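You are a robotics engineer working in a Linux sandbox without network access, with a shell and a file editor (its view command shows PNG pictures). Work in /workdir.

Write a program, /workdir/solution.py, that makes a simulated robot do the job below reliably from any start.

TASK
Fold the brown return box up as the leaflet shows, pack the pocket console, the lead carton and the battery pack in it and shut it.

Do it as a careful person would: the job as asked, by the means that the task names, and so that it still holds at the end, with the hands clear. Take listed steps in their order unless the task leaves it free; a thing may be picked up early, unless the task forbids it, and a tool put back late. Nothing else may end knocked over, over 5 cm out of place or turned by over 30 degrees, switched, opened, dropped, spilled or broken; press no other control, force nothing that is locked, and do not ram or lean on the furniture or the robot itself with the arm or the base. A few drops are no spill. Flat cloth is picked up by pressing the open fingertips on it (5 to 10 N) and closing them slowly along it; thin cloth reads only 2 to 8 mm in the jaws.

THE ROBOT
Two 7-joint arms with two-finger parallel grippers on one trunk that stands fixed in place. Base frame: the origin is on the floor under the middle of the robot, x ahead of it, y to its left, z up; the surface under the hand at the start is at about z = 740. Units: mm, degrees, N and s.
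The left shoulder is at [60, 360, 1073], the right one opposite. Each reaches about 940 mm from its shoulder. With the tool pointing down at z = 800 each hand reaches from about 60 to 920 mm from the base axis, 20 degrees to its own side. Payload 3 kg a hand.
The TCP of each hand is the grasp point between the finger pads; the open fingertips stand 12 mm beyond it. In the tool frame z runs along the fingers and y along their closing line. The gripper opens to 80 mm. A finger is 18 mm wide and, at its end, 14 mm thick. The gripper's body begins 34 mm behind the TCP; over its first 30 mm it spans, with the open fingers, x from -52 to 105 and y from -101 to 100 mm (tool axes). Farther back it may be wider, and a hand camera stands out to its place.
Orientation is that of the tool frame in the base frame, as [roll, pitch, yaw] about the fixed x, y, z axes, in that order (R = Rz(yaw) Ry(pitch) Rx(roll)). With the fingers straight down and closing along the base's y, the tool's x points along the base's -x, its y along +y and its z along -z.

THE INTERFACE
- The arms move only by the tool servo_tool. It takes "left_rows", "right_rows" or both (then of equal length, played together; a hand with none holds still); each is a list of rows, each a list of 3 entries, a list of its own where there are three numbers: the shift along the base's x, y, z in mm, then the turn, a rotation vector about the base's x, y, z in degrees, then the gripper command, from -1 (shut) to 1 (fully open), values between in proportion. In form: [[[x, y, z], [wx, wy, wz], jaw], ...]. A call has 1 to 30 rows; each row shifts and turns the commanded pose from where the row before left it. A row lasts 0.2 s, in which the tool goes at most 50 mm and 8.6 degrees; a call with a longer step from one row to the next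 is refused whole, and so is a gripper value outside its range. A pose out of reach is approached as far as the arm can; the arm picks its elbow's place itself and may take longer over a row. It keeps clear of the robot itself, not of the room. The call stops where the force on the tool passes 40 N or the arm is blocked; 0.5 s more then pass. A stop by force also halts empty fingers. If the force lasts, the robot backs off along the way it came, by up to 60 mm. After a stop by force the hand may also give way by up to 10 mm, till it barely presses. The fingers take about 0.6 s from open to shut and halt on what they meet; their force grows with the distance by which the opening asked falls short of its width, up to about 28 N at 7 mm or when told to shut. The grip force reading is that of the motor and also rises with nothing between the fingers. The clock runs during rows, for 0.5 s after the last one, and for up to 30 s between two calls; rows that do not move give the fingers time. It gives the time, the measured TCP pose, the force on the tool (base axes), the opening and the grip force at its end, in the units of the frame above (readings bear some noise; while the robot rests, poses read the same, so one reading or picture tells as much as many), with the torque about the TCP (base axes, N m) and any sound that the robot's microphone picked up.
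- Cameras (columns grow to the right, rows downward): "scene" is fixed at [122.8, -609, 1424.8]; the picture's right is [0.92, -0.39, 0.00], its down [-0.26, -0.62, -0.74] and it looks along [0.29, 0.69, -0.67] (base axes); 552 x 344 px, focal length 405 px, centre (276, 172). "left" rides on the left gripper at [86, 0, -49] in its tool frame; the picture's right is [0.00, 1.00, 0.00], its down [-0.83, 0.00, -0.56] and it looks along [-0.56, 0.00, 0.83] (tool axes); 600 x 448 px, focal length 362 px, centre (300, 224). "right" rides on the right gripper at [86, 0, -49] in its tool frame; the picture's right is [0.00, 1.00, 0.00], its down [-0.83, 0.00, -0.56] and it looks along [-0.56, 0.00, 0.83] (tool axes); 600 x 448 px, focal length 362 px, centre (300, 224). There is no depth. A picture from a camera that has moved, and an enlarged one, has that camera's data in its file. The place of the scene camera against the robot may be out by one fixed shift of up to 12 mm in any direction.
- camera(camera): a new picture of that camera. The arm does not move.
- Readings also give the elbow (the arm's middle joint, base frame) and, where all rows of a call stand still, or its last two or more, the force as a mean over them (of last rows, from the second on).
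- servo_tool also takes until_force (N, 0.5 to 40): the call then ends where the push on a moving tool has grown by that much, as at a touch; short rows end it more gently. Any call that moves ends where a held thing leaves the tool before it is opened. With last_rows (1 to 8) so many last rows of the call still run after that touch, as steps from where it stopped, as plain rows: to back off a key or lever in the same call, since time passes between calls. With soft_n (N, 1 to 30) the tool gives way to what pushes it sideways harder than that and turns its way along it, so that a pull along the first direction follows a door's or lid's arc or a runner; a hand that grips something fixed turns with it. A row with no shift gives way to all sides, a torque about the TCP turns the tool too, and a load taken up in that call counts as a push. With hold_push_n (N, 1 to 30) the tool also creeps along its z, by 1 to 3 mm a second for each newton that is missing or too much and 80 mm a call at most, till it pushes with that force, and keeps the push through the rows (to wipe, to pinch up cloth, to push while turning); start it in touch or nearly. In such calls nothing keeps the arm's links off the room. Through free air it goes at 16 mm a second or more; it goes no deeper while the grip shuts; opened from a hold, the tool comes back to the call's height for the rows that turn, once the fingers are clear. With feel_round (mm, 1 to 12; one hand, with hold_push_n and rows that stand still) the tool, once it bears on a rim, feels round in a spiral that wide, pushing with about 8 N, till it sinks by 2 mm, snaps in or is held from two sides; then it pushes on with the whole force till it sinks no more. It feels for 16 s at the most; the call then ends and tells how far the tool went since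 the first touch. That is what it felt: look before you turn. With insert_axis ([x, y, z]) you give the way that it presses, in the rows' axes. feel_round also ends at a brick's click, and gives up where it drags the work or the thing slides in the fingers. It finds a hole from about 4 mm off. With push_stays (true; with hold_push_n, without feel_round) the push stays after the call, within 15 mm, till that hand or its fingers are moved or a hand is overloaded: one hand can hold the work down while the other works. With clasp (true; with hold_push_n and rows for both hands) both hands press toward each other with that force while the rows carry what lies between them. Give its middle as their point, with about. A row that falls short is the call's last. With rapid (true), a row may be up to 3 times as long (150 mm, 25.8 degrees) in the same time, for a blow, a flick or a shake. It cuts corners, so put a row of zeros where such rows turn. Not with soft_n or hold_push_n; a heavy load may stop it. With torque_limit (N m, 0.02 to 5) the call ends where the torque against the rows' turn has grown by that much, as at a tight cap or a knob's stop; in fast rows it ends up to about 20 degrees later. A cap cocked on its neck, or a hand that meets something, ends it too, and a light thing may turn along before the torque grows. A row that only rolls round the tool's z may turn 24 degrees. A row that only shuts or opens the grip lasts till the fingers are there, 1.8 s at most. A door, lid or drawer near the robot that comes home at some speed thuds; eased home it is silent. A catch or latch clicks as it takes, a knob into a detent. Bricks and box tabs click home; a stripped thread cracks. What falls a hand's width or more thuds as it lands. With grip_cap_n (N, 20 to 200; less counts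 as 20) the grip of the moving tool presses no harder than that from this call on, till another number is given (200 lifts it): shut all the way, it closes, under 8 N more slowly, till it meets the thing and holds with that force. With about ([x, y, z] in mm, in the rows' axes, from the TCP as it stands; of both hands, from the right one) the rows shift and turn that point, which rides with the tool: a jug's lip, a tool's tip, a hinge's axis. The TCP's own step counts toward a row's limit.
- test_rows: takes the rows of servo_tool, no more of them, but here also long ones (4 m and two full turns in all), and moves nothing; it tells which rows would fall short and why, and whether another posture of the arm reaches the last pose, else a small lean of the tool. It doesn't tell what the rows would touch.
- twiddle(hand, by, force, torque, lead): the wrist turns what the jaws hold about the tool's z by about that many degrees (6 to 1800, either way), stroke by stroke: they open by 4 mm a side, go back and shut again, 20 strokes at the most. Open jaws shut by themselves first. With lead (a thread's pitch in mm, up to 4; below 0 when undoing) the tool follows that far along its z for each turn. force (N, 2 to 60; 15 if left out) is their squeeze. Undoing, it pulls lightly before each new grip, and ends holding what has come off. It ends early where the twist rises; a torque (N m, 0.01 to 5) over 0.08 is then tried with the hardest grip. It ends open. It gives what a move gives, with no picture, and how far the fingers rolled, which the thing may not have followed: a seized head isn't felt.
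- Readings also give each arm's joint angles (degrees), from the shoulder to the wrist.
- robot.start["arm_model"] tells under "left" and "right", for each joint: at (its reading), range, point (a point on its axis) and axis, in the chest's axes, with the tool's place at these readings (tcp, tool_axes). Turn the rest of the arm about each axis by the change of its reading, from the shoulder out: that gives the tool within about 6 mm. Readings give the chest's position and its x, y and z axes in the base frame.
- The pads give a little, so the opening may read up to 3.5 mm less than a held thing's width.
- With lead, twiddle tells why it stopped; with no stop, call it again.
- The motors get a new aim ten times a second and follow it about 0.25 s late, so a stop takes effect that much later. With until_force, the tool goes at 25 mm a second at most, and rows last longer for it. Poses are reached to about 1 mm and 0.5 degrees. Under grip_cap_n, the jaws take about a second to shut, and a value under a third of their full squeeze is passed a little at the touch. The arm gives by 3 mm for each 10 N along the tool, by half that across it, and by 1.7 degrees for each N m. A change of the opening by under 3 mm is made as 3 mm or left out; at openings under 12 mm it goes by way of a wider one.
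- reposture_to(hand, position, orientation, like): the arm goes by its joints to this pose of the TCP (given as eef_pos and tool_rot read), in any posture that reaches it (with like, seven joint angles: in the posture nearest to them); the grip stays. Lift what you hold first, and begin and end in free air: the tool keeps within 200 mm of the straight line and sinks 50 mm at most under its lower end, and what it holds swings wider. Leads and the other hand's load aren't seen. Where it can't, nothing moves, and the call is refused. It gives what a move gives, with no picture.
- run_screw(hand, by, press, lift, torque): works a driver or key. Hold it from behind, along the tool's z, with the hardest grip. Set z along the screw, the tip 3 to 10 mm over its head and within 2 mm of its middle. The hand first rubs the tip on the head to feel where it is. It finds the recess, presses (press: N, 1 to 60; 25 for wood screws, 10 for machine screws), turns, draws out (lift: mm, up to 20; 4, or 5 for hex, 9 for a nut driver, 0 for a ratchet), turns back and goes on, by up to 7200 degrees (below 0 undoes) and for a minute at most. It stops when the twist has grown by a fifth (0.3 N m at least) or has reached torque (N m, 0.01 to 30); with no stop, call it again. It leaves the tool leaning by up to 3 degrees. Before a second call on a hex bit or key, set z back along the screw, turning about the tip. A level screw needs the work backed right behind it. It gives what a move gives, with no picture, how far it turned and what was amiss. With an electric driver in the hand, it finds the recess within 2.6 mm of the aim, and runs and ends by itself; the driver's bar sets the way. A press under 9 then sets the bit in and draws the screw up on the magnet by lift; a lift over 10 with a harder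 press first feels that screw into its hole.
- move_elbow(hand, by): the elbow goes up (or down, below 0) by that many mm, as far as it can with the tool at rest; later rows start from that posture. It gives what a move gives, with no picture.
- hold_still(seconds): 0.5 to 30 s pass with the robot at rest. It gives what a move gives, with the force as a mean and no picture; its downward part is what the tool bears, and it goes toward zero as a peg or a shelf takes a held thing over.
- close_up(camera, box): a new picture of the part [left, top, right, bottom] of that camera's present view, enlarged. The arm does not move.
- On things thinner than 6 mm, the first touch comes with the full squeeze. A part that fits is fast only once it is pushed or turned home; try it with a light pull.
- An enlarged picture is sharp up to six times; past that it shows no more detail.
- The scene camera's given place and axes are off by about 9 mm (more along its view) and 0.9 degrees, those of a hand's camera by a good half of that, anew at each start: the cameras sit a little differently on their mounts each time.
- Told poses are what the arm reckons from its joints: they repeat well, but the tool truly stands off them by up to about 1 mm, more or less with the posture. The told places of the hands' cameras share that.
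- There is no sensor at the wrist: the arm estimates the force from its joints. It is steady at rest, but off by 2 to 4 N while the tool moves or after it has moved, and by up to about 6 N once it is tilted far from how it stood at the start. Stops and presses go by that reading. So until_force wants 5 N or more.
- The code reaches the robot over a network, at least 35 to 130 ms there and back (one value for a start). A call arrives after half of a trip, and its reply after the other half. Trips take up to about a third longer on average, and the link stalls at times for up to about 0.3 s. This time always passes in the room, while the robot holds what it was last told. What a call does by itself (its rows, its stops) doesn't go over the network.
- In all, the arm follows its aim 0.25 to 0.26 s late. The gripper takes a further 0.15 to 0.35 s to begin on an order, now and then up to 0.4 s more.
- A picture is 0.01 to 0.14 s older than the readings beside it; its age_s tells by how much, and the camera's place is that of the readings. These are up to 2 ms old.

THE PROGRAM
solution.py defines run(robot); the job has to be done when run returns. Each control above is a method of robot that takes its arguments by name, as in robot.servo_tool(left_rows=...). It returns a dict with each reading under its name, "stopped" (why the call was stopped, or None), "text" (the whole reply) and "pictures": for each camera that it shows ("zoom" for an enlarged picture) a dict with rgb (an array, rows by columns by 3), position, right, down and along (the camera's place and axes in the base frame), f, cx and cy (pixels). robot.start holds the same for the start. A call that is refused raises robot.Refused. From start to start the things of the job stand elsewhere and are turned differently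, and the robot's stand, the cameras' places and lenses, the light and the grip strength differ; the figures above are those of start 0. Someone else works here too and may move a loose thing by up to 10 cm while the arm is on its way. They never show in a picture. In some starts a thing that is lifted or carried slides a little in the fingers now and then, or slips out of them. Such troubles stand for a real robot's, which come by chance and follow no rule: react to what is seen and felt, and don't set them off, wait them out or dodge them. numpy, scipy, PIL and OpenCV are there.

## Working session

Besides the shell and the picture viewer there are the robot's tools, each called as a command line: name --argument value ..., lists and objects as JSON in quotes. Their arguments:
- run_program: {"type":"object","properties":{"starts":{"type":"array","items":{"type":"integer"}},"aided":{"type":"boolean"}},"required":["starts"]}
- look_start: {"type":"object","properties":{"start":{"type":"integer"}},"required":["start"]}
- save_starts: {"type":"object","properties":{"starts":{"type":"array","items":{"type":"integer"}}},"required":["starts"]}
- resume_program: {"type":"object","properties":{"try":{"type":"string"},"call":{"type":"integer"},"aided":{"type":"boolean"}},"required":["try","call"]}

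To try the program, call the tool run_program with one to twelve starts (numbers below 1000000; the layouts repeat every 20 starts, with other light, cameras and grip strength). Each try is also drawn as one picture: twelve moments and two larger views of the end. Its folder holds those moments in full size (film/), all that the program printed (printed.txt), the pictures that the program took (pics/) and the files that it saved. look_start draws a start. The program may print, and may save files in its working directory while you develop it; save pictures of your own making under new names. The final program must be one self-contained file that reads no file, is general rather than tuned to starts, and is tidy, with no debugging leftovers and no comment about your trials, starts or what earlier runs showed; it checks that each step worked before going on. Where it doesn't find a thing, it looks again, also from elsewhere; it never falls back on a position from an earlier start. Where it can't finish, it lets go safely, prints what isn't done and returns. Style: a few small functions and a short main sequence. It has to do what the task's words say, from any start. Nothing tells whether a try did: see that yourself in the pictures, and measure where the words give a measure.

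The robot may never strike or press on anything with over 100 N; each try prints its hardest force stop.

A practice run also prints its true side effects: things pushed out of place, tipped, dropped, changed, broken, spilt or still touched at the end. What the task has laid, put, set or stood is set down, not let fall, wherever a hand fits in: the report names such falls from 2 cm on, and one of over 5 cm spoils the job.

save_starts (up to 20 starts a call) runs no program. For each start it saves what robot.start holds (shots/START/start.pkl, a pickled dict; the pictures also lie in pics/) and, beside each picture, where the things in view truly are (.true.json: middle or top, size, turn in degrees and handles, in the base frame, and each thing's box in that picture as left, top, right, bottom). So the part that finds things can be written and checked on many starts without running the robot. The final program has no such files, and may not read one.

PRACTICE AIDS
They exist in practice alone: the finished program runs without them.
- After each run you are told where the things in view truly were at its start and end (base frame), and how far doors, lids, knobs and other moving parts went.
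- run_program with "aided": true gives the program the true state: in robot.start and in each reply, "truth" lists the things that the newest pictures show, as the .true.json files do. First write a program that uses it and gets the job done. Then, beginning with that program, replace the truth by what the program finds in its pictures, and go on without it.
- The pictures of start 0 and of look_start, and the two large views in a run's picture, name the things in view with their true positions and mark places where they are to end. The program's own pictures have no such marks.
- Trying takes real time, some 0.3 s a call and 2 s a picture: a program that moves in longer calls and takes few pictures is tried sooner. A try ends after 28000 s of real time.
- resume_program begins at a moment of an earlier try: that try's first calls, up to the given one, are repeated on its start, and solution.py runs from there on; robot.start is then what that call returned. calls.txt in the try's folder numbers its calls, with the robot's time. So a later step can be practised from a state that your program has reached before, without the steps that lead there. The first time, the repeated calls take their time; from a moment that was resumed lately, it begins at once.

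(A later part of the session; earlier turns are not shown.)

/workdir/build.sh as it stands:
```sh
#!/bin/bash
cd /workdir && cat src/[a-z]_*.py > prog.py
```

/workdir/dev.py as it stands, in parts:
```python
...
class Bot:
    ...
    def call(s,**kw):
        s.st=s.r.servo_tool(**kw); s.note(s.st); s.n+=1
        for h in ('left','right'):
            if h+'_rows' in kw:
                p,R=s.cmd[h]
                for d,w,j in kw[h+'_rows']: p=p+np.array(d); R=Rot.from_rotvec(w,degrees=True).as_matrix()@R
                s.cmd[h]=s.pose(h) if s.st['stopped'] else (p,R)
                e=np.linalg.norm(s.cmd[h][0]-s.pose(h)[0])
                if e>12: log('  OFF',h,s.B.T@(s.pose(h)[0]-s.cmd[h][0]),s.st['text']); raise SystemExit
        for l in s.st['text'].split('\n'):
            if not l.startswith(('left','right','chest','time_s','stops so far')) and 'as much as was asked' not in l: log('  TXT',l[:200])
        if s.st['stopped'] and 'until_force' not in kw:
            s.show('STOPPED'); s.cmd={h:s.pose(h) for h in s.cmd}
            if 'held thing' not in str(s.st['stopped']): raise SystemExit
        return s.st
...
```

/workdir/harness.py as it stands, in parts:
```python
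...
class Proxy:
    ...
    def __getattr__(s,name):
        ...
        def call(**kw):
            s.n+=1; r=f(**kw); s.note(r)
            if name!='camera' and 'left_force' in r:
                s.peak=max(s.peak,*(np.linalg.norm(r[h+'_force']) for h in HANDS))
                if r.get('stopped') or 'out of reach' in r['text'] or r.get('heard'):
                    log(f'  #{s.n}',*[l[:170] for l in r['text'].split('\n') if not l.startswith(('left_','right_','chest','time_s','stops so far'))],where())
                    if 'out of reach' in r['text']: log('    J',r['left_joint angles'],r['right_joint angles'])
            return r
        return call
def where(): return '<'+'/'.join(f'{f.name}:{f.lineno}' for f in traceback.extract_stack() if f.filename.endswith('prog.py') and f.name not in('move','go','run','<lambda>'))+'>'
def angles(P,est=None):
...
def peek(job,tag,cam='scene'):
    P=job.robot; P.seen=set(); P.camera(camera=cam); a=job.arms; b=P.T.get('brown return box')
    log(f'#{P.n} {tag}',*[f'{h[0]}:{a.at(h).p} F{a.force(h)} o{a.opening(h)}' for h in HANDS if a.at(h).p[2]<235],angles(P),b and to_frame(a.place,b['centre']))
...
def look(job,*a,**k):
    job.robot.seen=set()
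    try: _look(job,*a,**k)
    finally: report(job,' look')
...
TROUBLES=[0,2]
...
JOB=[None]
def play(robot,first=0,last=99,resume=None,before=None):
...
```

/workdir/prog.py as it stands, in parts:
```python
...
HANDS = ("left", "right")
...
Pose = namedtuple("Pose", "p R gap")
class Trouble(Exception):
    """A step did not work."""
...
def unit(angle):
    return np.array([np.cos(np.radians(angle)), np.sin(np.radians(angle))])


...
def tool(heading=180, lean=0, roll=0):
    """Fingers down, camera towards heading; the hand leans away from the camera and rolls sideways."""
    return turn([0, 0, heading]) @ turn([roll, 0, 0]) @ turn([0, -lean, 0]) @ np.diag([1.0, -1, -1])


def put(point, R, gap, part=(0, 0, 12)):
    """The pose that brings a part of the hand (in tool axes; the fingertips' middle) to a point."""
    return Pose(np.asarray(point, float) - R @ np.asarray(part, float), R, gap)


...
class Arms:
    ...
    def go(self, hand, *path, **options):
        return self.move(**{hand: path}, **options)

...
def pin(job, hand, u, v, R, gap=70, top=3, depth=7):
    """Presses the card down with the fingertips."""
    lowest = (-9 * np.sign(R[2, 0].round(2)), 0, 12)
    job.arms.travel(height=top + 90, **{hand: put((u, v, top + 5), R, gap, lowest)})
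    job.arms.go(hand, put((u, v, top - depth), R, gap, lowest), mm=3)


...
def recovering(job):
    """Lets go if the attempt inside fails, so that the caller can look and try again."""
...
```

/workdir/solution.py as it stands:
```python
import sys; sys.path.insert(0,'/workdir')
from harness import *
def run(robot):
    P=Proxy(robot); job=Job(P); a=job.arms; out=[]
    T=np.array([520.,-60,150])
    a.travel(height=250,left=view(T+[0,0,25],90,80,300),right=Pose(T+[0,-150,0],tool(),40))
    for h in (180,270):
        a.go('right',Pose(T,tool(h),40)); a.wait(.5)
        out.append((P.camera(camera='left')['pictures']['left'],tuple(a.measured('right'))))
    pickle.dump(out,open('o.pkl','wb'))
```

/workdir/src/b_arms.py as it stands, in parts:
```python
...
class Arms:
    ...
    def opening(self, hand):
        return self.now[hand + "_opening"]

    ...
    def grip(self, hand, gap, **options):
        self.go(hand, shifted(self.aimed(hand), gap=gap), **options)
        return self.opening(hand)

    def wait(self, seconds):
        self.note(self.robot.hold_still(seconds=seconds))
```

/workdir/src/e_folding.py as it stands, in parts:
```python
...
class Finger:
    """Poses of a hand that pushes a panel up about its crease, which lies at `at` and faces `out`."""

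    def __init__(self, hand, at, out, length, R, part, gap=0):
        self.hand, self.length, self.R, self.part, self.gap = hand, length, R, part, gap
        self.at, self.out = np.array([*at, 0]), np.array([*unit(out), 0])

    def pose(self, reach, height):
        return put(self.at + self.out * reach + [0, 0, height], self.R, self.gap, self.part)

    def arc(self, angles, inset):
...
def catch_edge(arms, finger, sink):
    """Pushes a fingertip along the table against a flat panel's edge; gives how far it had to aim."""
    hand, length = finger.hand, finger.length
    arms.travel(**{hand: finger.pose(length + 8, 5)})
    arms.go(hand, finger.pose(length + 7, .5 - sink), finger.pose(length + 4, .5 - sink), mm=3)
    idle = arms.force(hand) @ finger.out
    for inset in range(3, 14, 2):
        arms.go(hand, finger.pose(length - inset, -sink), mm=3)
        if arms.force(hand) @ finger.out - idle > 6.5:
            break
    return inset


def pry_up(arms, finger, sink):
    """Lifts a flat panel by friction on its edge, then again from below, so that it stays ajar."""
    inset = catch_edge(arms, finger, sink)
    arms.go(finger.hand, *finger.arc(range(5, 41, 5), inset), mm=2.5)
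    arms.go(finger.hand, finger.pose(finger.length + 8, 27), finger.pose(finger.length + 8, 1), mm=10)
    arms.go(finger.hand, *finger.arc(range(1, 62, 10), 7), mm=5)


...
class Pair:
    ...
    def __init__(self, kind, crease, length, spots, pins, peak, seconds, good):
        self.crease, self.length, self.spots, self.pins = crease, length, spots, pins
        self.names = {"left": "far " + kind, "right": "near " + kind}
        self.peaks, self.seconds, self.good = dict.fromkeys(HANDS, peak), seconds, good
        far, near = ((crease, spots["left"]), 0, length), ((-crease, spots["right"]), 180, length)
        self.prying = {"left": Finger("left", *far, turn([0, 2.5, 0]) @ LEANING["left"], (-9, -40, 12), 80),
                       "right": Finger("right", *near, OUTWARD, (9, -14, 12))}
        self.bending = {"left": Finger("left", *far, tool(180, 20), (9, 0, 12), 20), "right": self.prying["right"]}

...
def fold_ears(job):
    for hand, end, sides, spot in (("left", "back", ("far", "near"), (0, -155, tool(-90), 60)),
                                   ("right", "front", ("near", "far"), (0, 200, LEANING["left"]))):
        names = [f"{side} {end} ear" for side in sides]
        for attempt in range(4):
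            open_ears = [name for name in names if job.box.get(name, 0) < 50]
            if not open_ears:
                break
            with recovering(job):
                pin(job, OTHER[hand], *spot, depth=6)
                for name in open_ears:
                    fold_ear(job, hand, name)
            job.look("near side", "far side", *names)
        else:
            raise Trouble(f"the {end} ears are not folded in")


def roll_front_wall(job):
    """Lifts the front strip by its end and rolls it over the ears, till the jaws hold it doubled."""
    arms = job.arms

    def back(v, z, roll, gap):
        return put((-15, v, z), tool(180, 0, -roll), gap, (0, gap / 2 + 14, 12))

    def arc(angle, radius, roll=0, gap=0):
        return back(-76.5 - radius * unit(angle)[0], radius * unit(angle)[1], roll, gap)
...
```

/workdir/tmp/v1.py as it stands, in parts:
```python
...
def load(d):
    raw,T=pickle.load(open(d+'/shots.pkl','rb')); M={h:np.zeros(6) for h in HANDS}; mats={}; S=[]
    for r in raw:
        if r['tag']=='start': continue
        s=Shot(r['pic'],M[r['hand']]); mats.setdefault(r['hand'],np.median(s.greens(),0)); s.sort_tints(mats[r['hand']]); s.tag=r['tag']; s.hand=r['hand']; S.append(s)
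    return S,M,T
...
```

```bash
cd /workdir; grep -l click runs/*/log.txt; for f in $(grep -l click runs/*/log.txt | tail -3); do d=$(dirname $f); echo "#### $d"; cat $d/solution.py | cut -c1-250; cut -c1-230 $f | tail -22; done
```

```text
runs/031_start5/log.txt
runs/057_start36/log.txt
#### runs/031_start5
import sys; sys.path.insert(0,'/workdir')
from dev import *
def run(robot):
    b=Bot(robot); b.pic('scene'); b.frame(); b.show('start')
    R=tool(180)
    def P(z,v=-69,u=-15): return TP((u,v,z),R,(0,0,12),-1)
    mv(b,right=[P(90),P(60)]); b.pic('scene'); b.show('above',['right'])
    for z in (56,54,52,50,48,46):
        mv(b,mm=1,right=[P(z)]); log([k for k in b.st if k not in robot.start]); b.pic('scene'); b.show(f'press {z}',['right'])
    log(b.st['text'])
    mv(b,right=[P(100)]); b.pic('scene'); b.show('up')
    b.hold(5); b.pic('scene'); b.show('up')
    Rl=tool(-90,50)
    mv(b,right=[TP((0,-200,150),R)],left=[TP((0,30,70),tool(-90,0))]); b.pic('left'); b.show('look')
    mv(b,left=[TP((0,-20,90),tool(90,0))]) if 0 else None
    b.r.close_up(camera='left',box=[100,0,500,300])
left_eef_pos: [488.9, 193.7, 802.0]
left_tool_rot: [-180.0, -45.3, -97.7]
left_force: [-1.5, 1.3, -0.9]
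left_ft_torque: [-0.02, 0.02, 0.03]
left_opening: 28.0
left_finger_force: 0.2
left_joint angles: [14.5, 22.4, -4.7, 137.3, 74.0, 49.6, 27.4]
left_elbow: [252.0, 316.9, 1334.1]
right_eef_pos: [446.6, -10.8, 804.7]
right_tool_rot: [180.0, 0.1, 171.9]
right_force: [-2.0, -1.2, 21.2]
right_ft_torque: [0.01, -0.08, 0.09]
right_opening: 0.0
right_finger_force: 19.1
right_joint angles: [104.5, 46.8, -59.2, 127.4, 63.1, 44.5, 9.1]
right_elbow: [64.1, -91.0, 1258.8]
right joints allow a turn about the tool's z of: [110.0, -300.0]
chest position: [-0.3, -0.0, 1073.0]
chest axes: [[1.0, 0.0, 0.0003], [0.0, 1.0, 0.0], [-0.0003, 0.0, 1.0]]
#17 up t=275.6 l:[ -0.2 140.   61.7] F[-1.7  1.1 -0.7] o28.0 r:[-15.1 -69.1 112. ] F[ 0.3 -0.8  1.7] o0.0 sL=90 sR=90 efL=90 ebL=80 ebR=78 fw=90 wt=85 iw=94 | [470.0, 55.0, 742.0] y-8.0 t0
#19 up t=281.5 l:[ -0.3 140.   61.8] F[-1.7  1.3 -0.6] o28.0 r:[-15.  -69.1 111.9] F[-0.8 -0.2  1.9] o0.0 sL=90 sR=90 efL=90 ebL=80 ebR=78 fw=90 wt=85 iw=94 | [470.0, 55.0, 742.0] y-8.0 t0
#21 look t=283.9 l:[ 0.6 20.9 81.8] F[-0.2  2.2 -1.8] o28.0 r:[  -9.2 -199.8  161.3] F[-0.8 -0.5  2.3] o0.0 sL=90 sR=90 efL=90 ebL=80 ebR=78 fw=90 wt=85 iw=94 | [470.0, 55.0, 742.0] y-8.0 t0
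#### runs/057_start36
import sys; sys.path.insert(0,'/workdir')
from harness import *
def run(robot):
    watch('catch_edge','pry_up','overbend','fold_ear','roll_front_wall'); play(robot)
PRINT Looking again: a move was stopped: stopped in row 10 (left hand): the force on the tool passed its limit at 41 N (the readings are from after the stop); the commanded pose is now the measured one
#77 t148  look [452. 120.  -1.] err[-0.3 -0.7  0.3] F20 ns=16 fs=29
  #78 CLOSE hands 3 table 34 <fold_sides:704/stand_up:688/hold:665/pin:599/travel:231>
#85 overbend l:[139.9  20.5 109. ] F[ 0.3 -0.7 -1.4] o20.0 r:[-55.3 -36.9  16.5] F[-4.9 -3.7 18.3] o69.7 ns=10 fs=91 ffe=-30 fbe=-30 [0.3 1.7 1. ]
#88 t176  look [451. 121.  -1.] err[0.3 0.1 0.5] F20 ns=16 fs=91 ffe=-30(0) fbe=-30(0)
#97 overbend l:[98.9 20.6 40.2] F[0.9 2.4 8.5] o2.9 r:[-140.3  -23.4  111.9] F[ 1.2 -0.1  1.2] o0.0 ns=88 fs=91 nfe=-12 ffe=-30 nbe=-13 fbe=-30 [ 2.7 -0.   1. ]
#102 t213  look [451. 121.  -1.] err[ 0.  -0.3  0.3] F20 ns=88 fs=90 nfe=-12(0) ffe=-30(0) nbe=-13(0) fbe=-30(0)
== 3 fold the ears in from call 102
#111 fold_ear l:[52.1 75.8 38.6] F[ 0.8 -1.4  1.7] o23.9 r:[   0.3 -154.1   15. ] F[-5.8 -2.8 19.6] o59.8 fs=90 nfe=-12 ffe=-30 nbe=-13 fbe=84 [1.  0.3 2. ]
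#118 fold_ear l:[-52.1  75.9  39.7] F[1.4 0.5 1.6] o23.9 r:[   0.6 -154.2   15. ] F[-4.9 -3.4 19.7] o59.8 ns=88 nfe=-12 ffe=-30 nbe=84 fbe=84 [1.  0.3 2. ]
#122 t259  look [451. 121.  -1.] err[-0.8 -0.4  0.4] F22 ns=88 fs=90 nfe=-12(0) ffe=-30(0) nbe=84(87) fbe=84(81)
#131 fold_ear l:[  0.3 198.1  17.7] F[-3.2 -0.4 23.6] o69.7 r:[-52.8 -75.5  38.1] F[-0.   0.5  0.5] o23.9 ns=88 nfe=84 fbe=84 [-0.2  0.4  2. ]
#138 fold_ear l:[  1.1 198.3  17.5] F[-0.7 -1.4 23.6] o69.7 r:[ 51.4 -76.5  36.2] F[-0.3 -0.2  0.9] o23.9 fs=90 nfe=84 ffe=84 [0.8 0.4 2. ]
#141 t306  look [452. 121.  -1.] err[-0.3  0.1  0.4] F25 ns=88 fs=90 nfe=84(146) ffe=84(96) nbe=84(87) fbe=84(81)
== 4 fold the front wall from call 141
#148 catch_edge -> 5 l:[ 2.4 64.  17.4] F[-1.9 -1.  24.7] o27.8 r:[ -14.  -197.    12.4] F[ -1.4 -13.   10.2] o0.0 ns=86 fs=90 nfe=84 ffe=84 nbe=84 fbe=82 [ 2.3 -1.   1. ]
  #153 CLOSE hands 0 table 32 <fold_front_wall:787/roll_front_wall:770>
  #154 CLOSE hands 0 table 59 <fold_front_wall:787/roll_front_wall:772>
  #155 CLOSE hands 0 table 9 <fold_front_wall:787/roll_front_wall:773/travel:231>
#160 roll_front_wall l:[  0.9 206.1 110. ] F[0.7 0.8 4.2] o28.1 r:[-15.1 -84.9  30.8] F[-0.   1.5  1.5] o48.4 ns=89 fs=90 nfe=89 ffe=89 nbe=81 front=87 top=68 inner=79 [  2.4 -17.    2. ]
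#165 t362  look [454. 107.  -1.] err[0.2 0.  0.3] F26 ns=88 fs=90 nfe=86(146) ffe=88(96) nbe=81(87) fbe=81 front=51 top=48(88) inner=63(92)
FAILED the front wall's tabs have not clicked home
```

```bash
cd /workdir; grep -il "click" runs/0[23]*/*.txt; cat runs/030_start5/solution.py | cut -c1-250; cut -c1-200 runs/030_start5/log.txt | tail -14; grep '^#' runs/031_start5/log.txt | cut -c1-200 | head -9
```

```text
runs/031_start5/log.txt
import sys; sys.path.insert(0,'/workdir')
from dev import *
def run(robot):
    b=Bot(robot); b.pic('scene'); b.frame(); b.show('start')
    U=-15
    def O(v,z,roll,w,jaw=None,u=U): return TP((u,v,z),tool(180,0,roll),(0,w/2,0),w/40-1 if jaw is None else jaw)
    b.jaw['right']=22/40-1
    mv(b,left=[here(b,'left',15),TP((0,200,80),tool(-90,45))]); b.pic('scene'); b.show('left away')
    log(O(-78,30,0,22)[0])
    mv(b,mm=4,deg=3,right=[O(-80,32,15,26)]); b.pic('scene'); b.show('rolled',['right'])
    for roll,w in ((15,20),(10,16),(5,13),(0,10),(-4,10),(0,10)):
        mv(b,mm=4,deg=2,right=[O(-80,32,roll,w,-1)]); b.pic('scene'); b.show(f'pinch {roll}',['right'])
    b.hold(2); b.pic('scene'); b.show('held')
    mv(b,right=[here(b,'right',0,.2)]); b.pic('scene'); b.show('open')
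    mv(b,right=[here(b,'right',70)]); b.pic('scene'); b.show('up')
    b.pic('right'); b.pic('left'); b.show('up')
#2 STOPPED t=246.9 l:[  0.1 129.1  61.9] F[-1.8  0.6 -0.6] o28.0 r:[-15.4 -68.2  31. ] F[0.1 0.1 0.8] o22.1 sL=90 sR=90 efL=90 ebL=80 ebR=78 fw=89 wt=95 iw=64 | [471.0, 66.0, 742.0] y-8.0 t0
#3 left away t=246.9 l:[  0.1 129.1  61.9] F[-1.8  0.6 -0.6] o28.0 r:[-15.4 -68.2  31. ] F[0.1 0.1 0.8] o22.1 sL=90 sR=90 efL=90 ebL=80 ebR=78 fw=89 wt=95 iw=64 | [471.0, 66.0, 742.0] y-8.0 t0
[-15. -89.  30.]
#5 rolled t=249.1 r:[-14.9 -93.   35.2] F[-0.6 -0.8  1.6] o27.4 sL=90 sR=90 efL=90 ebL=80 ebR=78 fw=89 wt=96 iw=63 bw=1 | [468.0, 40.0, 743.0] y-8.0 t1
#7 pinch 15 t=251.0 r:[-14.4 -89.3  35.4] F[-0.2 -0.   2.8] o13.2 sL=90 sR=90 efL=90 ebL=80 ebR=78 fw=90 wt=70 iw=110 | [469.0, 50.0, 742.0] y-8.0 t0
#9 pinch 10 t=252.4 r:[-14.8 -88.4  34.3] F[-1.9 -0.2  1.6] o11.5 sL=90 sR=90 efL=90 ebL=80 ebR=78 fw=90 wt=71 iw=109 | [470.0, 51.0, 742.0] y-8.0 t0
#11 pinch 5 t=253.8 r:[-14.7 -86.9  33.5] F[-0.1 -0.3  5.2] o10.1 sL=90 sR=90 efL=90 ebL=80 ebR=78 fw=90 wt=71 iw=109 | [470.0, 53.0, 741.0] y-8.0 t0
#13 pinch 0 t=255.2 r:[-14.5 -85.5  33.4] F[-0.6 -1.3  7.2] o9.2 sL=90 sR=90 efL=90 ebL=80 ebR=78 fw=90 wt=71 iw=109 | [470.0, 55.0, 741.0] y-8.0 t0
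#15 pinch -4 t=256.5 r:[-14.1 -85.5  33.4] F[-0.4 -1.3  6.1] o9.2 sL=90 sR=90 efL=90 ebL=80 ebR=78 fw=90 wt=72 iw=108 bw=-1 | [471.0, 56.0, 746.0] y-8.0 t3
#17 pinch 0 t=257.7 r:[-14.5 -84.5  33.5] F[ 0.1 -0.3  5.6] o9.2 sL=90 sR=90 efL=90 ebL=80 ebR=78 fw=90 wt=72 iw=108 | [471.0, 56.0, 742.0] y-8.0 t0
#19 held t=260.5 l:[  0.1 129.   61.8] F[-2.1  1.2 -1. ] o28.0 r:[-14.6 -84.6  33.4] F[ 0.2 -0.5  5.7] o9.2 sL=90 sR=90 efL=90 ebL=80 ebR=78 fw=90 wt=73 iw=108 | [471.0, 56.0, 742.0] y-8.0 t0
#21 open t=262.3 l:[  0.2 129.   61.8] F[-1.9  1.  -0.9] o28.0 r:[-14.7 -84.7  33.4] F[-0.1 -1.1  1. ] o48.2 sL=90 sR=90 efL=90 ebL=80 ebR=78 fw=90 wt=75 iw=104 | [470.0, 55.0, 742.0] y-8.0 t0
#23 up t=263.8 l:[  0.1 129.1  61.7] F[-1.7  1.  -1. ] o28.0 r:[-14.6 -85.1 101.3] F[-1.3  1.6  0.8] o48.2 sL=90 sR=90 efL=90 ebL=80 ebR=78 fw=90 wt=75 iw=104 | [470.0, 55.0, 742.0] y-8.0 t0
#25 up t=263.8 l:[  0.1 129.1  61.7] F[-1.7  1.  -1. ] o28.0 r:[-14.6 -85.1 101.3] F[-1.3  1.6  0.8] o48.2 sL=90 efL=90 ebL=80 ebR=78 fw=90 wt=75 iw=104 | [470.0, 55.0, 742.0] y-8.0 t0
#1 start t=263.8 l:[ -0.3 140.1  61.7] F[-1.7  1.  -1. ] o28.0 r:[-15.1 -73.9 101.4] F[-1.3  1.6  0.8] o48.2 sL=90 sR=90 efL=90 ebL=80 ebR=78 fw=90 wt=75 iw=104 | [470.0, 55.0, 742.0] y-8.0 t0
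#3 above t=265.7 r:[-15.2 -68.8  71.8] F[-0.1  0.5  0.7] o0.0 sL=90 sR=90 efL=90 ebL=80 ebR=78 fw=90 wt=75 iw=104 | [470.0, 55.0, 742.0] y-8.0 t0
#5 press 56 t=267.5 r:[-15.1 -69.   68.2] F[-0.6 -1.6  1.8] o0.0 sL=90 sR=90 efL=90 ebL=80 ebR=78 fw=90 wt=75 iw=104 | [470.0, 55.0, 742.0] y-8.0 t0
#7 press 54 t=268.9 r:[-15.5 -68.9  67. ] F[-0.6 -1.2  3.4] o0.0 sL=90 sR=90 efL=90 ebL=80 ebR=78 fw=90 wt=78 iw=101 | [470.0, 55.0, 742.0] y-8.0 t0
#9 press 52 t=270.4 r:[-15.4 -68.8  66.5] F[-1.4 -1.6  7.5] o0.0 sL=90 sR=90 efL=90 ebL=80 ebR=78 fw=90 wt=80 iw=98 | [470.0, 55.0, 742.0] y-8.0 t0
#11 press 50 t=271.8 r:[-14.4 -68.4  65.7] F[-0.9  0.3 11.1] o0.0 sL=90 sR=90 efL=90 ebL=80 ebR=78 fw=90 wt=81 iw=98 | [470.0, 55.0, 742.0] y-8.0 t0
#13 press 48 t=273.0 r:[-14.  -68.3  65.4] F[-0.5  0.1 14.2] o0.0 sL=90 sR=90 efL=90 ebL=80 ebR=78 fw=90 wt=81 iw=98 | [470.0, 55.0, 742.0] y-8.0 t0
#15 press 46 t=274.4 r:[-14.  -68.4  64.7] F[-1.8 -1.5 21.2] o0.0 sL=90 sR=90 efL=90 ebL=80 ebR=78 fw=90 wt=85 iw=94 | [470.0, 55.0, 742.0] y-8.0 t0
#17 up t=275.6 l:[ -0.2 140.   61.7] F[-1.7  1.1 -0.7] o28.0 r:[-15.1 -69.1 112. ] F[ 0.3 -0.8  1.7] o0.0 sL=90 sR=90 efL=90 ebL=80 ebR=78 fw=90 wt=85 iw=94 | [470.0, 55.0, 742.0] y-8.0 t0
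```

```bash
cd /workdir; grep -n -i "click" runs/031_start5/log.txt | cut -c1-300; sed -n 1,14p runs/031_start5/log.txt | cut -c1-120; python3 - <<'E'
import pickle,json,glob
d=pickle.load(open(glob.glob('shots/*/start.pkl')[0],'rb')); print([k for k in d])
t=json.load(open(sorted(glob.glob('shots/5/**/*scene*.true.json',recursive=True))[0]))
for x in (t if isinstance(t,list) else t.get('things',t)): print(str(x)[:330])
E
```

```text
7:  TXT heard: click, click
#1 start t=263.8 l:[ -0.3 140.1  61.7] F[-1.7  1.  -1. ] o28.0 r:[-15.1 -73.9 101.4] F[-1.3  1.6  0.8] o48.2 sL=90 sR=90
#3 above t=265.7 r:[-15.2 -68.8  71.8] F[-0.1  0.5  0.7] o0.0 sL=90 sR=90 efL=90 ebL=80 ebR=78 fw=90 wt=75 iw=104 | [470
[]
#5 press 56 t=267.5 r:[-15.1 -69.   68.2] F[-0.6 -1.6  1.8] o0.0 sL=90 sR=90 efL=90 ebL=80 ebR=78 fw=90 wt=75 iw=104 | [
[]
#7 press 54 t=268.9 r:[-15.5 -68.9  67. ] F[-0.6 -1.2  3.4] o0.0 sL=90 sR=90 efL=90 ebL=80 ebR=78 fw=90 wt=78 iw=101 | [
  TXT heard: click, click
['heard']
#9 press 52 t=270.4 r:[-15.4 -68.8  66.5] F[-1.4 -1.6  7.5] o0.0 sL=90 sR=90 efL=90 ebL=80 ebR=78 fw=90 wt=80 iw=98 | [4
[]
#11 press 50 t=271.8 r:[-14.4 -68.4  65.7] F[-0.9  0.3 11.1] o0.0 sL=90 sR=90 efL=90 ebL=80 ebR=78 fw=90 wt=81 iw=98 | [
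[]
#13 press 48 t=273.0 r:[-14.  -68.3  65.4] F[-0.5  0.1 14.2] o0.0 sL=90 sR=90 efL=90 ebL=80 ebR=78 fw=90 wt=81 iw=98 | [
[]
['stopped', 'text', 'time_s', 'left_eef_pos', 'left_tool_rot', 'left_force', 'left_ft_torque', 'left_opening', 'left_finger_force', 'left_joint angles', 'left_elbow', 'right_eef_pos', 'right_tool_rot', 'right_force', 'right_ft_torque', 'right_opening', 'right_finger_force', 'right_joint angles', 'right_elbow', 'chest position', 'chest axes', 'pictures', 'arm_model']
{'name': 'brown return box', 'centre': [469.0, 63.0, 741.0], 'size': [193.0, 153.0, 3.0], 'yaw': -12.0, 'tilt': 0, 'foot_top_z': [740.0, 743.0], 'box': [239, 153, 347, 230]}
{'name': 'pocket console', 'centre': [431.0, -269.0, 757.0], 'size': [112.0, 54.0, 18.0], 'yaw': -72.0, 'tilt': 0, 'foot_top_z': [748.0, 766.0], 'box': [353, 99, 376, 130]}
{'name': 'brown return box inside', 'top': [469.0, 65.0, 743.0], 'size': [166.0, 116.0], 'yaw': -12.0}
{'name': 'lead carton', 'centre': [518.0, -245.0, 758.0], 'size': [85.0, 42.0, 20.0], 'yaw': -79.0, 'tilt': 0, 'foot_top_z': [748.0, 768.0], 'box': [321, 96, 343, 122]}
{'name': 'battery pack', 'centre': [600.0, -223.0, 756.0], 'size': [58.0, 44.0, 17.0], 'yaw': -69.0, 'tilt': 0, 'foot_top_z': [748.0, 765.0], 'box': [293, 95, 311, 113]}
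{'name': 'order board', 'centre': [508.0, -248.0, 744.0], 'size': [150.0, 280.0, 8.0], 'yaw': -75.0, 'tilt': 0, 'foot_top_z': [740.0, 748.0], 'box': [280, 90, 389, 140]}
{'name': 'brown return box front wall', 'centre': [448.0, -37.0, 741.0], 'moves': 'turns', 'axis': [-0.98, 0.21, 0.0], 'pivot': [453.0, -12.0, 741.0], 'now': -0.0, 'shut_open': [90.0, 0.0], 'box': [284, 143, 360, 192]}
{'name': 'brown return box back wall', 'centre': [491.0, 163.0, 741.0], 'moves': 'turns', 'axis': [0.98, -0.21, 0.0], 'pivot': [485.0, 138.0, 741.0], 'now': -0.0, 'shut_open': [90.0, 0.0], 'box': [222, 185, 303, 245]}
{'name': 'brown return box right side', 'centre': [589.0, 38.0, 741.0], 'moves': 'turns', 'axis': [-0.21, -0.98, 0.0], 'pivot': [563.0, 43.0, 741.0], 'now': 0.0, 'shut_open': [90.0, 0.0], 'box': [225, 144, 283, 184]}
{'name': 'brown return box wall top', 'centre': [442.0, -65.0, 741.0], 'moves': 'turns', 'axis': [-0.98, 0.21, 0.0], 'pivot': [442.0, -61.0, 741.0], 'now': -0.0, 'shut_open': [90.0, 0.0], 'box': [298, 143, 360, 179]}
{'name': 'brown return box left side', 'centre': [350.0, 89.0, 741.0], 'moves': 'turns', 'axis': [0.21, 0.98, 0.0], 'pivot': [375.0, 84.0, 741.0], 'now': 0.0, 'shut_open': [90.0, 0.0], 'box': [304, 192, 364, 243]}
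{'name': 'brown return box right front ear', 'centre': [567.0, -62.0, 741.0], 'handles': [[558.0, -84.0, 741.0]], 'moves': 'turns', 'axis': [-0.98, 0.21, 0.0], 'pivot': [574.0, -34.0, 741.0], 'now': -0.0, 'shut_open': [90.0, 0.0], 'box': [269, 135, 298, 153]}
{'name': 'brown return box right back ear', 'centre': [610.0, 137.0, 741.0], 'handles': [[610.0, 160.0, 741.0]], 'moves': 'turns', 'axis': [0.98, -0.21, 0.0], 'pivot': [604.0, 109.0, 741.0], 'now': 0.0, 'shut_open': [90.0, 0.0], 'box': [210, 174, 239, 197]}
{'name': 'brown return box inner wall', 'centre': [436.0, -93.0, 741.0], 'handles': [[432.0, -109.0, 741.0]], 'moves': 'turns', 'axis': [-0.98, 0.21, 0.0], 'pivot': [441.0, -68.0, 741.0], 'now': -0.0, 'shut_open': [90.0, 0.0], 'box': [300, 134, 371, 178]}
{'name': 'brown return box left front ear', 'centre': [328.0, -11.0, 741.0], 'handles': [[334.0, -36.0, 741.0]], 'moves': 'turns', 'axis': [-0.98, 0.21, 0.0], 'pivot': [334.0, 17.0, 741.0], 'now': -0.0, 'shut_open': [90.0, 0.0], 'box': [347, 179, 375, 203]}
{'name': 'brown return box left back ear', 'centre': [371.0, 188.0, 741.0], 'handles': [[386.0, 208.0, 741.0]], 'moves': 'turns', 'axis': [0.98, -0.21, 0.0], 'pivot': [364.0, 161.0, 741.0], 'now': 0.0, 'shut_open': [90.0, 0.0], 'box': [287, 230, 322, 257]}
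```

```bash
cd /workdir; python3 - <<'E'
import re
s=open('harness.py').read()
s=re.sub(r"BOXES=.*\n","BOXES=[((-10,10),None,(-34,12)),((-21,21),(-102,102),(-100,-34)),((-52,-21),(-18,18),(-85,-47)),((70,108),(-18,18),(-100,-52)),((-45,45),(-45,45),(-260,-100))]\n",s,1)
s=s.replace("if not l.startswith(('left_','right_','chest','time_s','stops so far'))","if not l.startswith(('left','right','chest','time_s','stops so far'))").replace("l[:170]","l[:95]")
open('harness.py','w').write(s)

s=open('src/e_folding.py').read()
s=s.replace('''    def __init__(self, hand, at, out, length, R, part, gap=0):
        self.hand, self.length, self.R, self.part, self.gap = hand, length, R, part, gap
        self.at, self.out = np.array([*at, 0]), np.array([*unit(out), 0])

    def pose(self, reach, height):
        return put(self.at + self.out * reach + [0, 0, height], self.R, self.gap, self.part)
''','''    def __init__(self, hand, at, out, length, R, part, gap=0, lowest=-5):
        self.hand, self.length, self.R, self.part, self.gap, self.lowest = hand, length, R, part, gap, lowest
        self.at, self.out = np.array([*at, 0]), np.array([*unit(out), 0])

    def pose(self, reach, height):
        return put(self.at + self.out * reach + [0, 0, max(height, self.lowest)], self.R, self.gap, self.part)
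''')
s=s.replace("for inset in range(3, 14, 2):","for inset in range(5, 14, 2):").replace("idle > 6.5","idle > 7")
s=s.replace('''    arms.go(finger.hand, *finger.arc(range(1, 62, 10), 7), mm=5)
''','''    arms.go(finger.hand, *finger.arc(range(1, 72, 10), 7), mm=5)
    arms.go(finger.hand, finger.pose(finger.length + 8, 42), mm=12)
''')
s=s.replace('tool(180, 20), (9, 0, 12), 20)','tool(180, 20), (9, 0, 12), 20, 7.5)')
s=s.replace('''            job.look("near side", "far side", *names)
''','''            job.look("near side", "far side", *names)
            job.box.update({name: min(job.box[name], 86) for name in names})
''')
i=s.index('def roll_front_wall')
s=s[:i]+'''def roll_front_wall(arms):
    """Lifts the front strip by its end and rolls it over the ears, till it hangs between the jaws."""
    def back(v, z, roll=0, gap=0):
        return put((-45, v, z), tool(180, 0, -roll), gap, (0, gap / 2 + 14, 12))

    def arc(angle, radius, *rest):
        return back(-76.5 - radius * unit(angle)[0], radius * unit(angle)[1], *rest)

    def pad(v, z, roll, gap):
        return put((-45, v, z), tool(180, 0, -roll), gap, (0, -gap / 2, 12))

    inset = catch_edge(arms, Finger("right", (-45, -76.5), -90, 109.5, tool(), (0, 14, 12)), .5)
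    arms.go("right", *(arc(angle, 109.5 - inset - more) for angle, more in ((5, 0), (10, 1), (15, 2), (20, 3), (30, 7))), mm=3)
    arms.go("right", back(-195, 35), back(-195, 2), mm=10)
    arms.go("right", arc(1, 103), arc(10, 100), arc(20, 97), arc(30, 92, 5, 12), arc(40, 89, 12, 24), arc(55, 86, 20, 36),
            arc(70, 84, 25, 42), arc(85, 83, 28, 50), arc(100, 83, 30, 56), arc(112, 83, 32, 56), arc(120, 83, 33, 56), mm=6, deg=3)
    arms.go("right", pad(-79, 40, 33, 40), pad(-78, 35, 24, 38), pad(-78, 32, 16, 36), pad(-78, 28, 8, 34),
            pad(-78, 20, 0, 34), mm=4, deg=3)
    arms.go("right", pad(-78, 20, 0, 22), mm=3)


def seat_tabs(arms):
    """Squeezes the doubled wall flat and presses its top with the palm, so that the tabs enter their slots."""
    def astride(height, gap):
        return Pose(np.array([-45, -73.5, height]), tool(), gap)

    arms.go("right", astride(32, 0), mm=1.5)
    arms.wait(2)
    if not 6 < arms.opening("right") < 13:
        raise Trouble("the front wall is not doubled over")
    arms.grip("right", 13.5)
    arms.go("right", astride(17, 13.5), mm=2)
    arms.grip("right", 0)
    arms.grip("right", 13.5)
    arms.go("right", astride(13, 13.5), mm=1.5)
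    arms.wait(1)
    arms.go("right", astride(30, 40), mm=4)


def fold_front_wall(job):
    for attempt in range(3):
        with recovering(job):
            job.arms.heard = ""
            pin(job, "left", 0, 62, tool(-90, 45), gap=28)
            roll_front_wall(job.arms)
            seat_tabs(job.arms)
        job.box.update(front=90, top=88, inner=92)
        job.look("front")
        if job.arms.heard.count("click") >= 2 and job.box["front"] > 82:
            return
        raise Trouble("the front wall's tabs have not clicked home")


'''
open('src/e_folding.py','w').write(s)

s=open('harness.py').read()
s+='''
def trace(*names,cam='scene'):
    """peek after every arm call made directly by these functions"""
    for m in ('go','move','grip','wait','travel'):
        def wrap(f,m=m):
            def g(self,*a,**k):
                r=f(self,*a,**k); fr=sys._getframe(1)
                if fr.f_code.co_name in names: peek(JOB[0],f'{fr.f_code.co_name}:{fr.f_lineno}',cam)
                return r
            return g
        setattr(Arms,m,wrap(getattr(Arms,m)))
'''
s=s.replace("not in('move','go','run','<lambda>')","not in('move','go','run','<lambda>','travel','shoot_from')")
open('harness.py','w').write(s)
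E
./build.sh; cat > solution.py <<'E'
import sys; sys.path.insert(0,'/workdir')
from harness import *
def run(robot):
    trace('roll_front_wall','seat_tabs')
    play(robot,4,5,'057_start36',lambda job:job.box.update({'near front ear':84,'far front ear':84}))
E
```

```text
<stdin>:3: DeprecationWarning: 'count' is passed as positional argument
```

resume_program --try "057_start36" --call 141 --aided true

```text
start 36: the program ran to its end; ended at 338 s after 13 calls; force stops 2, the hardest at 41 N; side effects: none; picture: runs/059_start36/film.png
truly, at the start (base frame, mm): brown return box middle [474.0, 181.0, 741.0], turned 23.0 degrees; pocket console middle [527.0, -152.0, 757.0], turned -179.0 degrees; brown return box inside top [474.0, 182.0, 743.0], turned 23.0 degrees; lead carton middle [525.0, -242.0, 758.0], turned 174.0 degrees; battery pack middle [522.0, -327.0, 756.0], turned -176.0 degrees; order board middle [525.0, -232.0, 744.0], turned 178.0 degrees; brown return box right side middle [586.0, 229.0, 741.0], turned to 0.0 degrees (shut 90.0, open 0.0); brown return box front wall middle [515.0, 87.0, 741.0], turned to -0.0 degrees (shut 90.0, open 0.0); brown return box back wall middle [434.0, 274.0, 741.0], turned to -0.0 degrees (shut 90.0, open 0.0); brown return box wall top middle [527.0, 60.0, 741.0], turned to -0.0 degrees (shut 90.0, open 0.0); brown return box right back ear middle [546.0, 323.0, 741.0], turned to 0.0 degrees (shut 90.0, open 0.0); brown return box right front ear middle [627.0, 135.0, 741.0], turned to -0.0 degrees (shut 90.0, open 0.0); brown return box inner wall middle [538.0, 34.0, 741.0], turned to -0.0 degrees (shut 90.0, open 0.0); yellow cloth middle [749.0, -314.0, 766.0], its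 own corners [[750.0, -332.0, 741.0], [741.0, -208.0, 741.0], [727.0, -393.0, 755.0], [770.0, -427.0, 741.0]], 20% lying open; red power lead middle [576.0, -524.0, 743.0]; brown return box left back ear middle [322.0, 225.0, 741.0], turned to 0.0 degrees (shut 90.0, open 0.0)
truly, at the end (base frame, mm): brown return box middle [455.0, 130.0, 742.0], turned -1.0 degrees; pocket console middle [527.0, -152.0, 757.0], turned -179.0 degrees; brown return box inside top [455.0, 131.0, 743.0], turned -1.0 degrees; lead carton middle [525.0, -242.0, 758.0], turned 174.0 degrees; battery pack middle [522.0, -327.0, 756.0], turned -176.0 degrees; brown return box left front ear middle [377.0, 55.0, 775.0], turned to 83.8 degrees (shut 90.0, open 0.0); brown return box inner wall middle [452.0, -30.0, 742.0], turned to 0.1 degrees (shut 90.0, open 0.0); brown return box wall top middle [452.0, -1.0, 742.0], turned to -0.2 degrees (shut 90.0, open 0.0); brown return box front wall middle [453.0, 27.0, 742.0], turned to 0.0 degrees (shut 90.0, open 0.0); brown return box right front ear middle [528.0, 52.0, 773.0], turned to 83.3 degrees (shut 90.0, open 0.0); brown return box left back ear middle [379.0, 208.0, 775.0], turned to 84.0 degrees (shut 90.0, open 0.0); brown return box left side middle [351.0, 132.0, 766.0], turned to 71.6 degrees (shut 90.0, open 0.0); brown return box right back ear middle [532.0, 206.0, 773.0], turned to 81.4 degrees (shut 90.0, open 0.0); brown return box back wall middle [458.0, 232.0, 741.0], turned to -0.0 degrees (shut 90.0, open 0.0); brown return box right side middle [558.0, 127.0, 766.0], turned to 76.2 degrees (shut 90.0, open 0.0); brown return box lid middle [460.0, 329.0, 741.0], turned to 0.0 degrees (shut 90.0, open 0.0)
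truly, parts that move: brown return box right side turns from 90 (shut) to 0 (open) degrees: 0 at the start, 0 to 154.1 on the way, 76.2 at the end; brown return box front wall turns from 90 (shut) to 0 (open) degrees: -0 at the start, -0.6 to 0.4 on the way, 0 at the end; brown return box back wall turns from 90 (shut) to 0 (open) degrees: -0 at the start, -0.9 to 0.2 on the way, -0 at the end; brown return box wall top turns from 90 (shut) to 0 (open) degrees: -0 at the start, -0.2 to 0.1 on the way, -0.2 at the end; brown return box right back ear turns from 90 (shut) to 0 (open) degrees: 0 at the start, -55.2 to 145.2 on the way, 81.4 at the end; brown return box right front ear turns from 90 (shut) to 0 (open) degrees: -0 at the start, -56.7 to 144.8 on the way, 83.3 at the end; brown return box inner wall turns from 90 (shut) to 0 (open) degrees: -0 at the start, -0 to 0.4 on the way, 0.1 at the end; brown return box left back ear turns from 90 (shut) to 0 (open) degrees: 0 at the start, -28.8 to 145.4 on the way, 84 at the end
```

```bash
cd /workdir; ./l 230
```

```text
/workdir/runs/059_start36
== 4 fold the front wall from call 142
  #144 CLOSE hands 194 table 7 <fold_front_wall:793/pin:600>
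  #147 stopped in row 3 (right hand): the force on the tool passed its limit at 41 N (the readings are <fold_front_wall:794/roll_front_wall:761/catch_edge:627>
PRINT Looking again: a move was stopped: stopped in row 3 (right hand): the force on the tool passed its limit at 41 N (the readings are from after the stop); the commanded pose is now the measured one
#154 t337  look [455. 129.  -1.] err[ 0.  -0.5 -0.3] F33 ns=72(89) fs=76(91) nfe=84 ffe=83 nbe=84(87) fbe=81 top=-0(88) inner=0(92)
FAILED the front wall's tabs have not clicked home
```

```bash
cd /workdir; sed -n '600p;627p' prog.py; tail -14 runs/059_start36/calls.txt | cut -c1-200; ls runs/059_start36/film runs/059_start36/pics | tail -22 | tr '\n' ' '
```

```text
    job.arms.go(hand, put((u, v, top - depth), R, gap, lowest), mm=3)
        arms.go(hand, finger.pose(length - inset, -sink), mm=3)
141 306.5 s camera
142 307.6 s hold_still
143 312.4 s servo_tool
144 313.9 s servo_tool
145 318.1 s servo_tool
146 319.2 s servo_tool
147 320.4 s servo_tool
148 325.9 s servo_tool
149 329.1 s servo_tool
150 330.2 s servo_tool
151 333.4 s servo_tool
152 337.3 s servo_tool
153 337.4 s camera
154 337.5 s camera
runs/059_start36/film: 00_0s.png 01_24s.png 02_48s.png 03_64s.png 04_85s.png 05_102s.png 06_137s.png 07_169s.png 08_205s.png 09_246s.png 10_289s.png 11_338s.png  runs/059_start36/pics: 174_right.json 174_right.png 187_left.json 187_left.png 188_right.json 188_right.png 
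```

View /workdir/runs/059_start36/film.png

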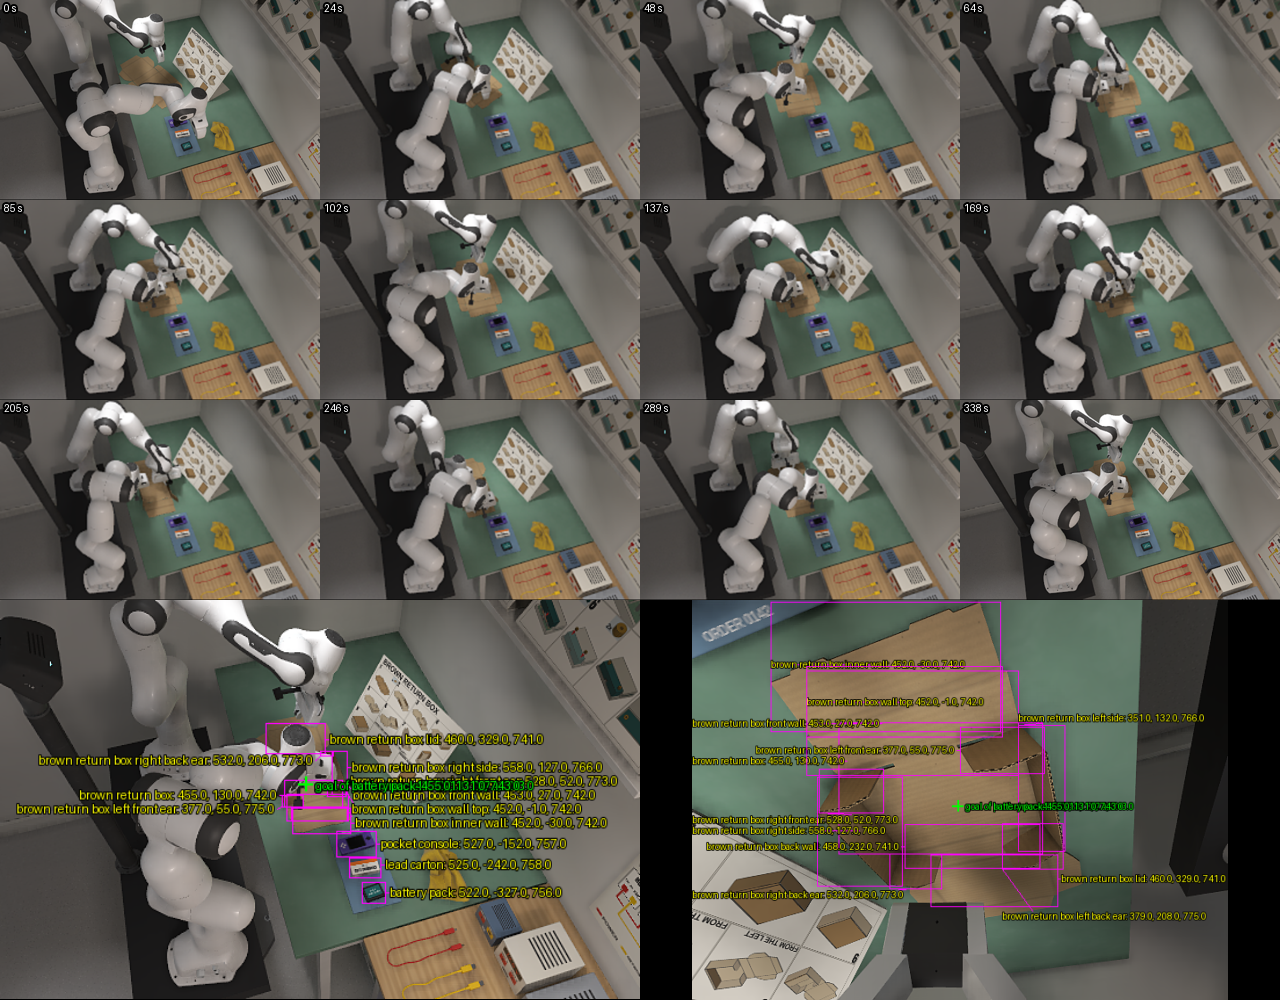

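```bash
cd /workdir; cat > solution.py <<'E'
import sys; sys.path.insert(0,'/workdir')
from harness import *
def run(robot):
    trace('roll_front_wall','seat_tabs','pin','catch_edge','let_go'); TROUBLES[1]=1
    play(robot,4,5,'057_start36',lambda job:job.box.update({'near front ear':84,'far front ear':84}))
E
python3 - <<'E'
s=open('/workdir/harness.py').read()
s=s.replace("""'chest','time_s','stops so far'))],where())""","""'chest','time_s','stops so far'))],where(),*([r[h+'_force'] for h in HANDS] if r.get('stopped') else []))""")
open('/workdir/harness.py','w').write(s)
E
```

```text
(no output)
```

resume_program --try "057_start36" --call 141 --aided true

```text
start 36: the program ran to its end; ended at 320 s after 9 calls; force stops 1, the hardest at 40 N; side effects: parcel is still touched; picture: runs/060_start36/film.png
truly, at the start (base frame, mm): brown return box middle [474.0, 181.0, 741.0], turned 23.0 degrees; pocket console middle [527.0, -152.0, 757.0], turned -179.0 degrees; brown return box inside top [474.0, 182.0, 743.0], turned 23.0 degrees; lead carton middle [525.0, -242.0, 758.0], turned 174.0 degrees; battery pack middle [522.0, -327.0, 756.0], turned -176.0 degrees; order board middle [525.0, -232.0, 744.0], turned 178.0 degrees; brown return box right side middle [586.0, 229.0, 741.0], turned to 0.0 degrees (shut 90.0, open 0.0); brown return box front wall middle [515.0, 87.0, 741.0], turned to -0.0 degrees (shut 90.0, open 0.0); brown return box back wall middle [434.0, 274.0, 741.0], turned to -0.0 degrees (shut 90.0, open 0.0); brown return box wall top middle [527.0, 60.0, 741.0], turned to -0.0 degrees (shut 90.0, open 0.0); brown return box right back ear middle [546.0, 323.0, 741.0], turned to 0.0 degrees (shut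 90.0, open 0.0); brown return box right front ear middle [627.0, 135.0, 741.0], turned to -0.0 degrees (shut 90.0, open 0.0); brown return box inner wall middle [538.0, 34.0, 741.0], turned to -0.0 degrees (shut 90.0, open 0.0); yellow cloth middle [749.0, -314.0, 766.0], its own corners [[750.0, -332.0, 741.0], [741.0, -208.0, 741.0], [727.0, -393.0, 755.0], [770.0, -427.0, 741.0]], 20% lying open; red power lead middle [576.0, -524.0, 743.0]; brown return box left back ear middle [322.0, 225.0, 741.0], turned to 0.0 degrees (shut 90.0, open 0.0)
truly, at the end (base frame, mm): brown return box middle [454.0, 120.0, 741.0], turned -1.0 degrees; pocket console middle [527.0, -152.0, 757.0], turned -179.0 degrees; brown return box inside top [454.0, 122.0, 743.0], turned -1.0 degrees; lead carton middle [525.0, -242.0, 758.0], turned 174.0 degrees; battery pack middle [522.0, -327.0, 756.0], turned -176.0 degrees; brown return box back wall middle [455.0, 223.0, 741.0], turned to 0.0 degrees (shut 90.0, open 0.0); brown return box inner wall middle [451.0, -39.0, 742.0], turned to 0.2 degrees (shut 90.0, open 0.0); brown return box right back ear middle [523.0, 197.0, 767.0], turned to 81.6 degrees (shut 90.0, open 0.0); brown return box left back ear middle [385.0, 198.0, 769.0], turned to 84.0 degrees (shut 90.0, open 0.0); brown return box wall top middle [451.0, -11.0, 742.0], turned to -0.2 degrees (shut 90.0, open 0.0); brown return box front wall middle [452.0, 18.0, 742.0], turned to 0.1 degrees (shut 90.0, open 0.0); brown return box right side middle [550.0, 119.0, 767.0], turned to 90.0 degrees (shut 90.0, open 0.0); brown return box left side middle [356.0, 122.0, 767.0], turned to 86.4 degrees (shut 90.0, open 0.0); brown return box left front ear middle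 [383.0, 45.0, 769.0], turned to 84.0 degrees (shut 90.0, open 0.0); brown return box lid middle [457.0, 320.0, 741.0], turned to -0.0 degrees (shut 90.0, open 0.0); brown return box right front ear middle [520.0, 43.0, 767.0], turned to 83.5 degrees (shut 90.0, open 0.0)
truly, parts that move: brown return box right side turns from 90 (shut) to 0 (open) degrees: 0 at the start, 0 to 91.6 on the way, 90 at the end; brown return box front wall turns from 90 (shut) to 0 (open) degrees: -0 at the start, -0 to 0.2 on the way, 0.1 at the end; brown return box back wall turns from 90 (shut) to 0 (open) degrees: -0 at the start, -0.1 to -0 on the way, 0 at the end; brown return box wall top turns from 90 (shut) to 0 (open) degrees: -0 at the start, -0.2 to -0 on the way, -0.2 at the end; brown return box right back ear turns from 90 (shut) to 0 (open) degrees: 0 at the start, 0 to 83.8 on the way, 81.6 at the end; brown return box right front ear turns from 90 (shut) to 0 (open) degrees: -0 at the start, -0 to 83.5 on the way, 83.5 at the end; brown return box inner wall turns from 90 (shut) to 0 (open) degrees: -0 at the start, -0 to 0.2 on the way, 0.2 at the end; brown return box left back ear turns from 90 (shut) to 0 (open) degrees: 0 at the start, 0 to 84 on the way, 84 at the end
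```

```bash
cd /workdir; ./l 230
```

```text
/workdir/runs/060_start36
== 4 fold the front wall from call 142
#144 pin:599 l:[ 0.7 64.  22.5] F[ 0.6 -0.5  3.1] o28.1 r:[ -57.  -158.9  228.4] F[-1.1  1.1  1.7] o0.0 ns=86 fs=92 nfe=84 ffe=84 nbe=82 fbe=83 [ 2.3 -1.   1. ]
  #145 CLOSE hands 194 table 7 <fold_front_wall:793/pin:600>
#146 pin:600 l:[ 1.8 64.5 17.6] F[-4.3  0.7 25. ] o27.3 r:[ -57.1 -159.1  228.4] F[-0.4  1.   1.3] o0.0 ns=86 fs=91 nfe=84 ffe=84 nbe=84 fbe=82 [ 1.3 -1.1  1. ]
#148 catch_edge:623 l:[ 2.  64.1 17.6] F[-1.7 -0.1 24.9] o27.6 r:[ -44.3 -208.3   15.1] F[-0.   1.1  0.3] o0.0 ns=86 fs=90 nfe=84 ffe=84 nbe=84 fbe=82 [ 1.3 -1.1  1. ]
  #149 stopped in row 3 (right hand): the force on the tool passed its limit at 40 N (the readings are <fold_front_wall:794/roll_front_wall:761/catch_edge:624> [-0.2, 0.8, 8.1] [-0.4, -1.2, 0.9]
PRINT Looking again: a move was stopped: stopped in row 3 (right hand): the force on the tool passed its limit at 40 N (the readings are from after the stop); the commanded pose is now the measured one
#150 gave up l:[ 2.1 64.2 18. ] F[-0.2  0.8  8.1] o28.1 r:[ -44.9 -206.2   12.5] F[-0.4 -1.2  0.9] o9.9 ns=86 fs=90 nfe=84 ffe=84 nbe=84 fbe=82 [ 2.3 -1.   1. ]
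```

```bash
cd /workdir; ls runs/060_start36/pics/*.png | tail -3; ./pm 2 2 1.4
```

```text
runs/060_start36/pics/180_scene.png
runs/060_start36/pics/182_scene.png
runs/060_start36/pics/184_scene.png
```

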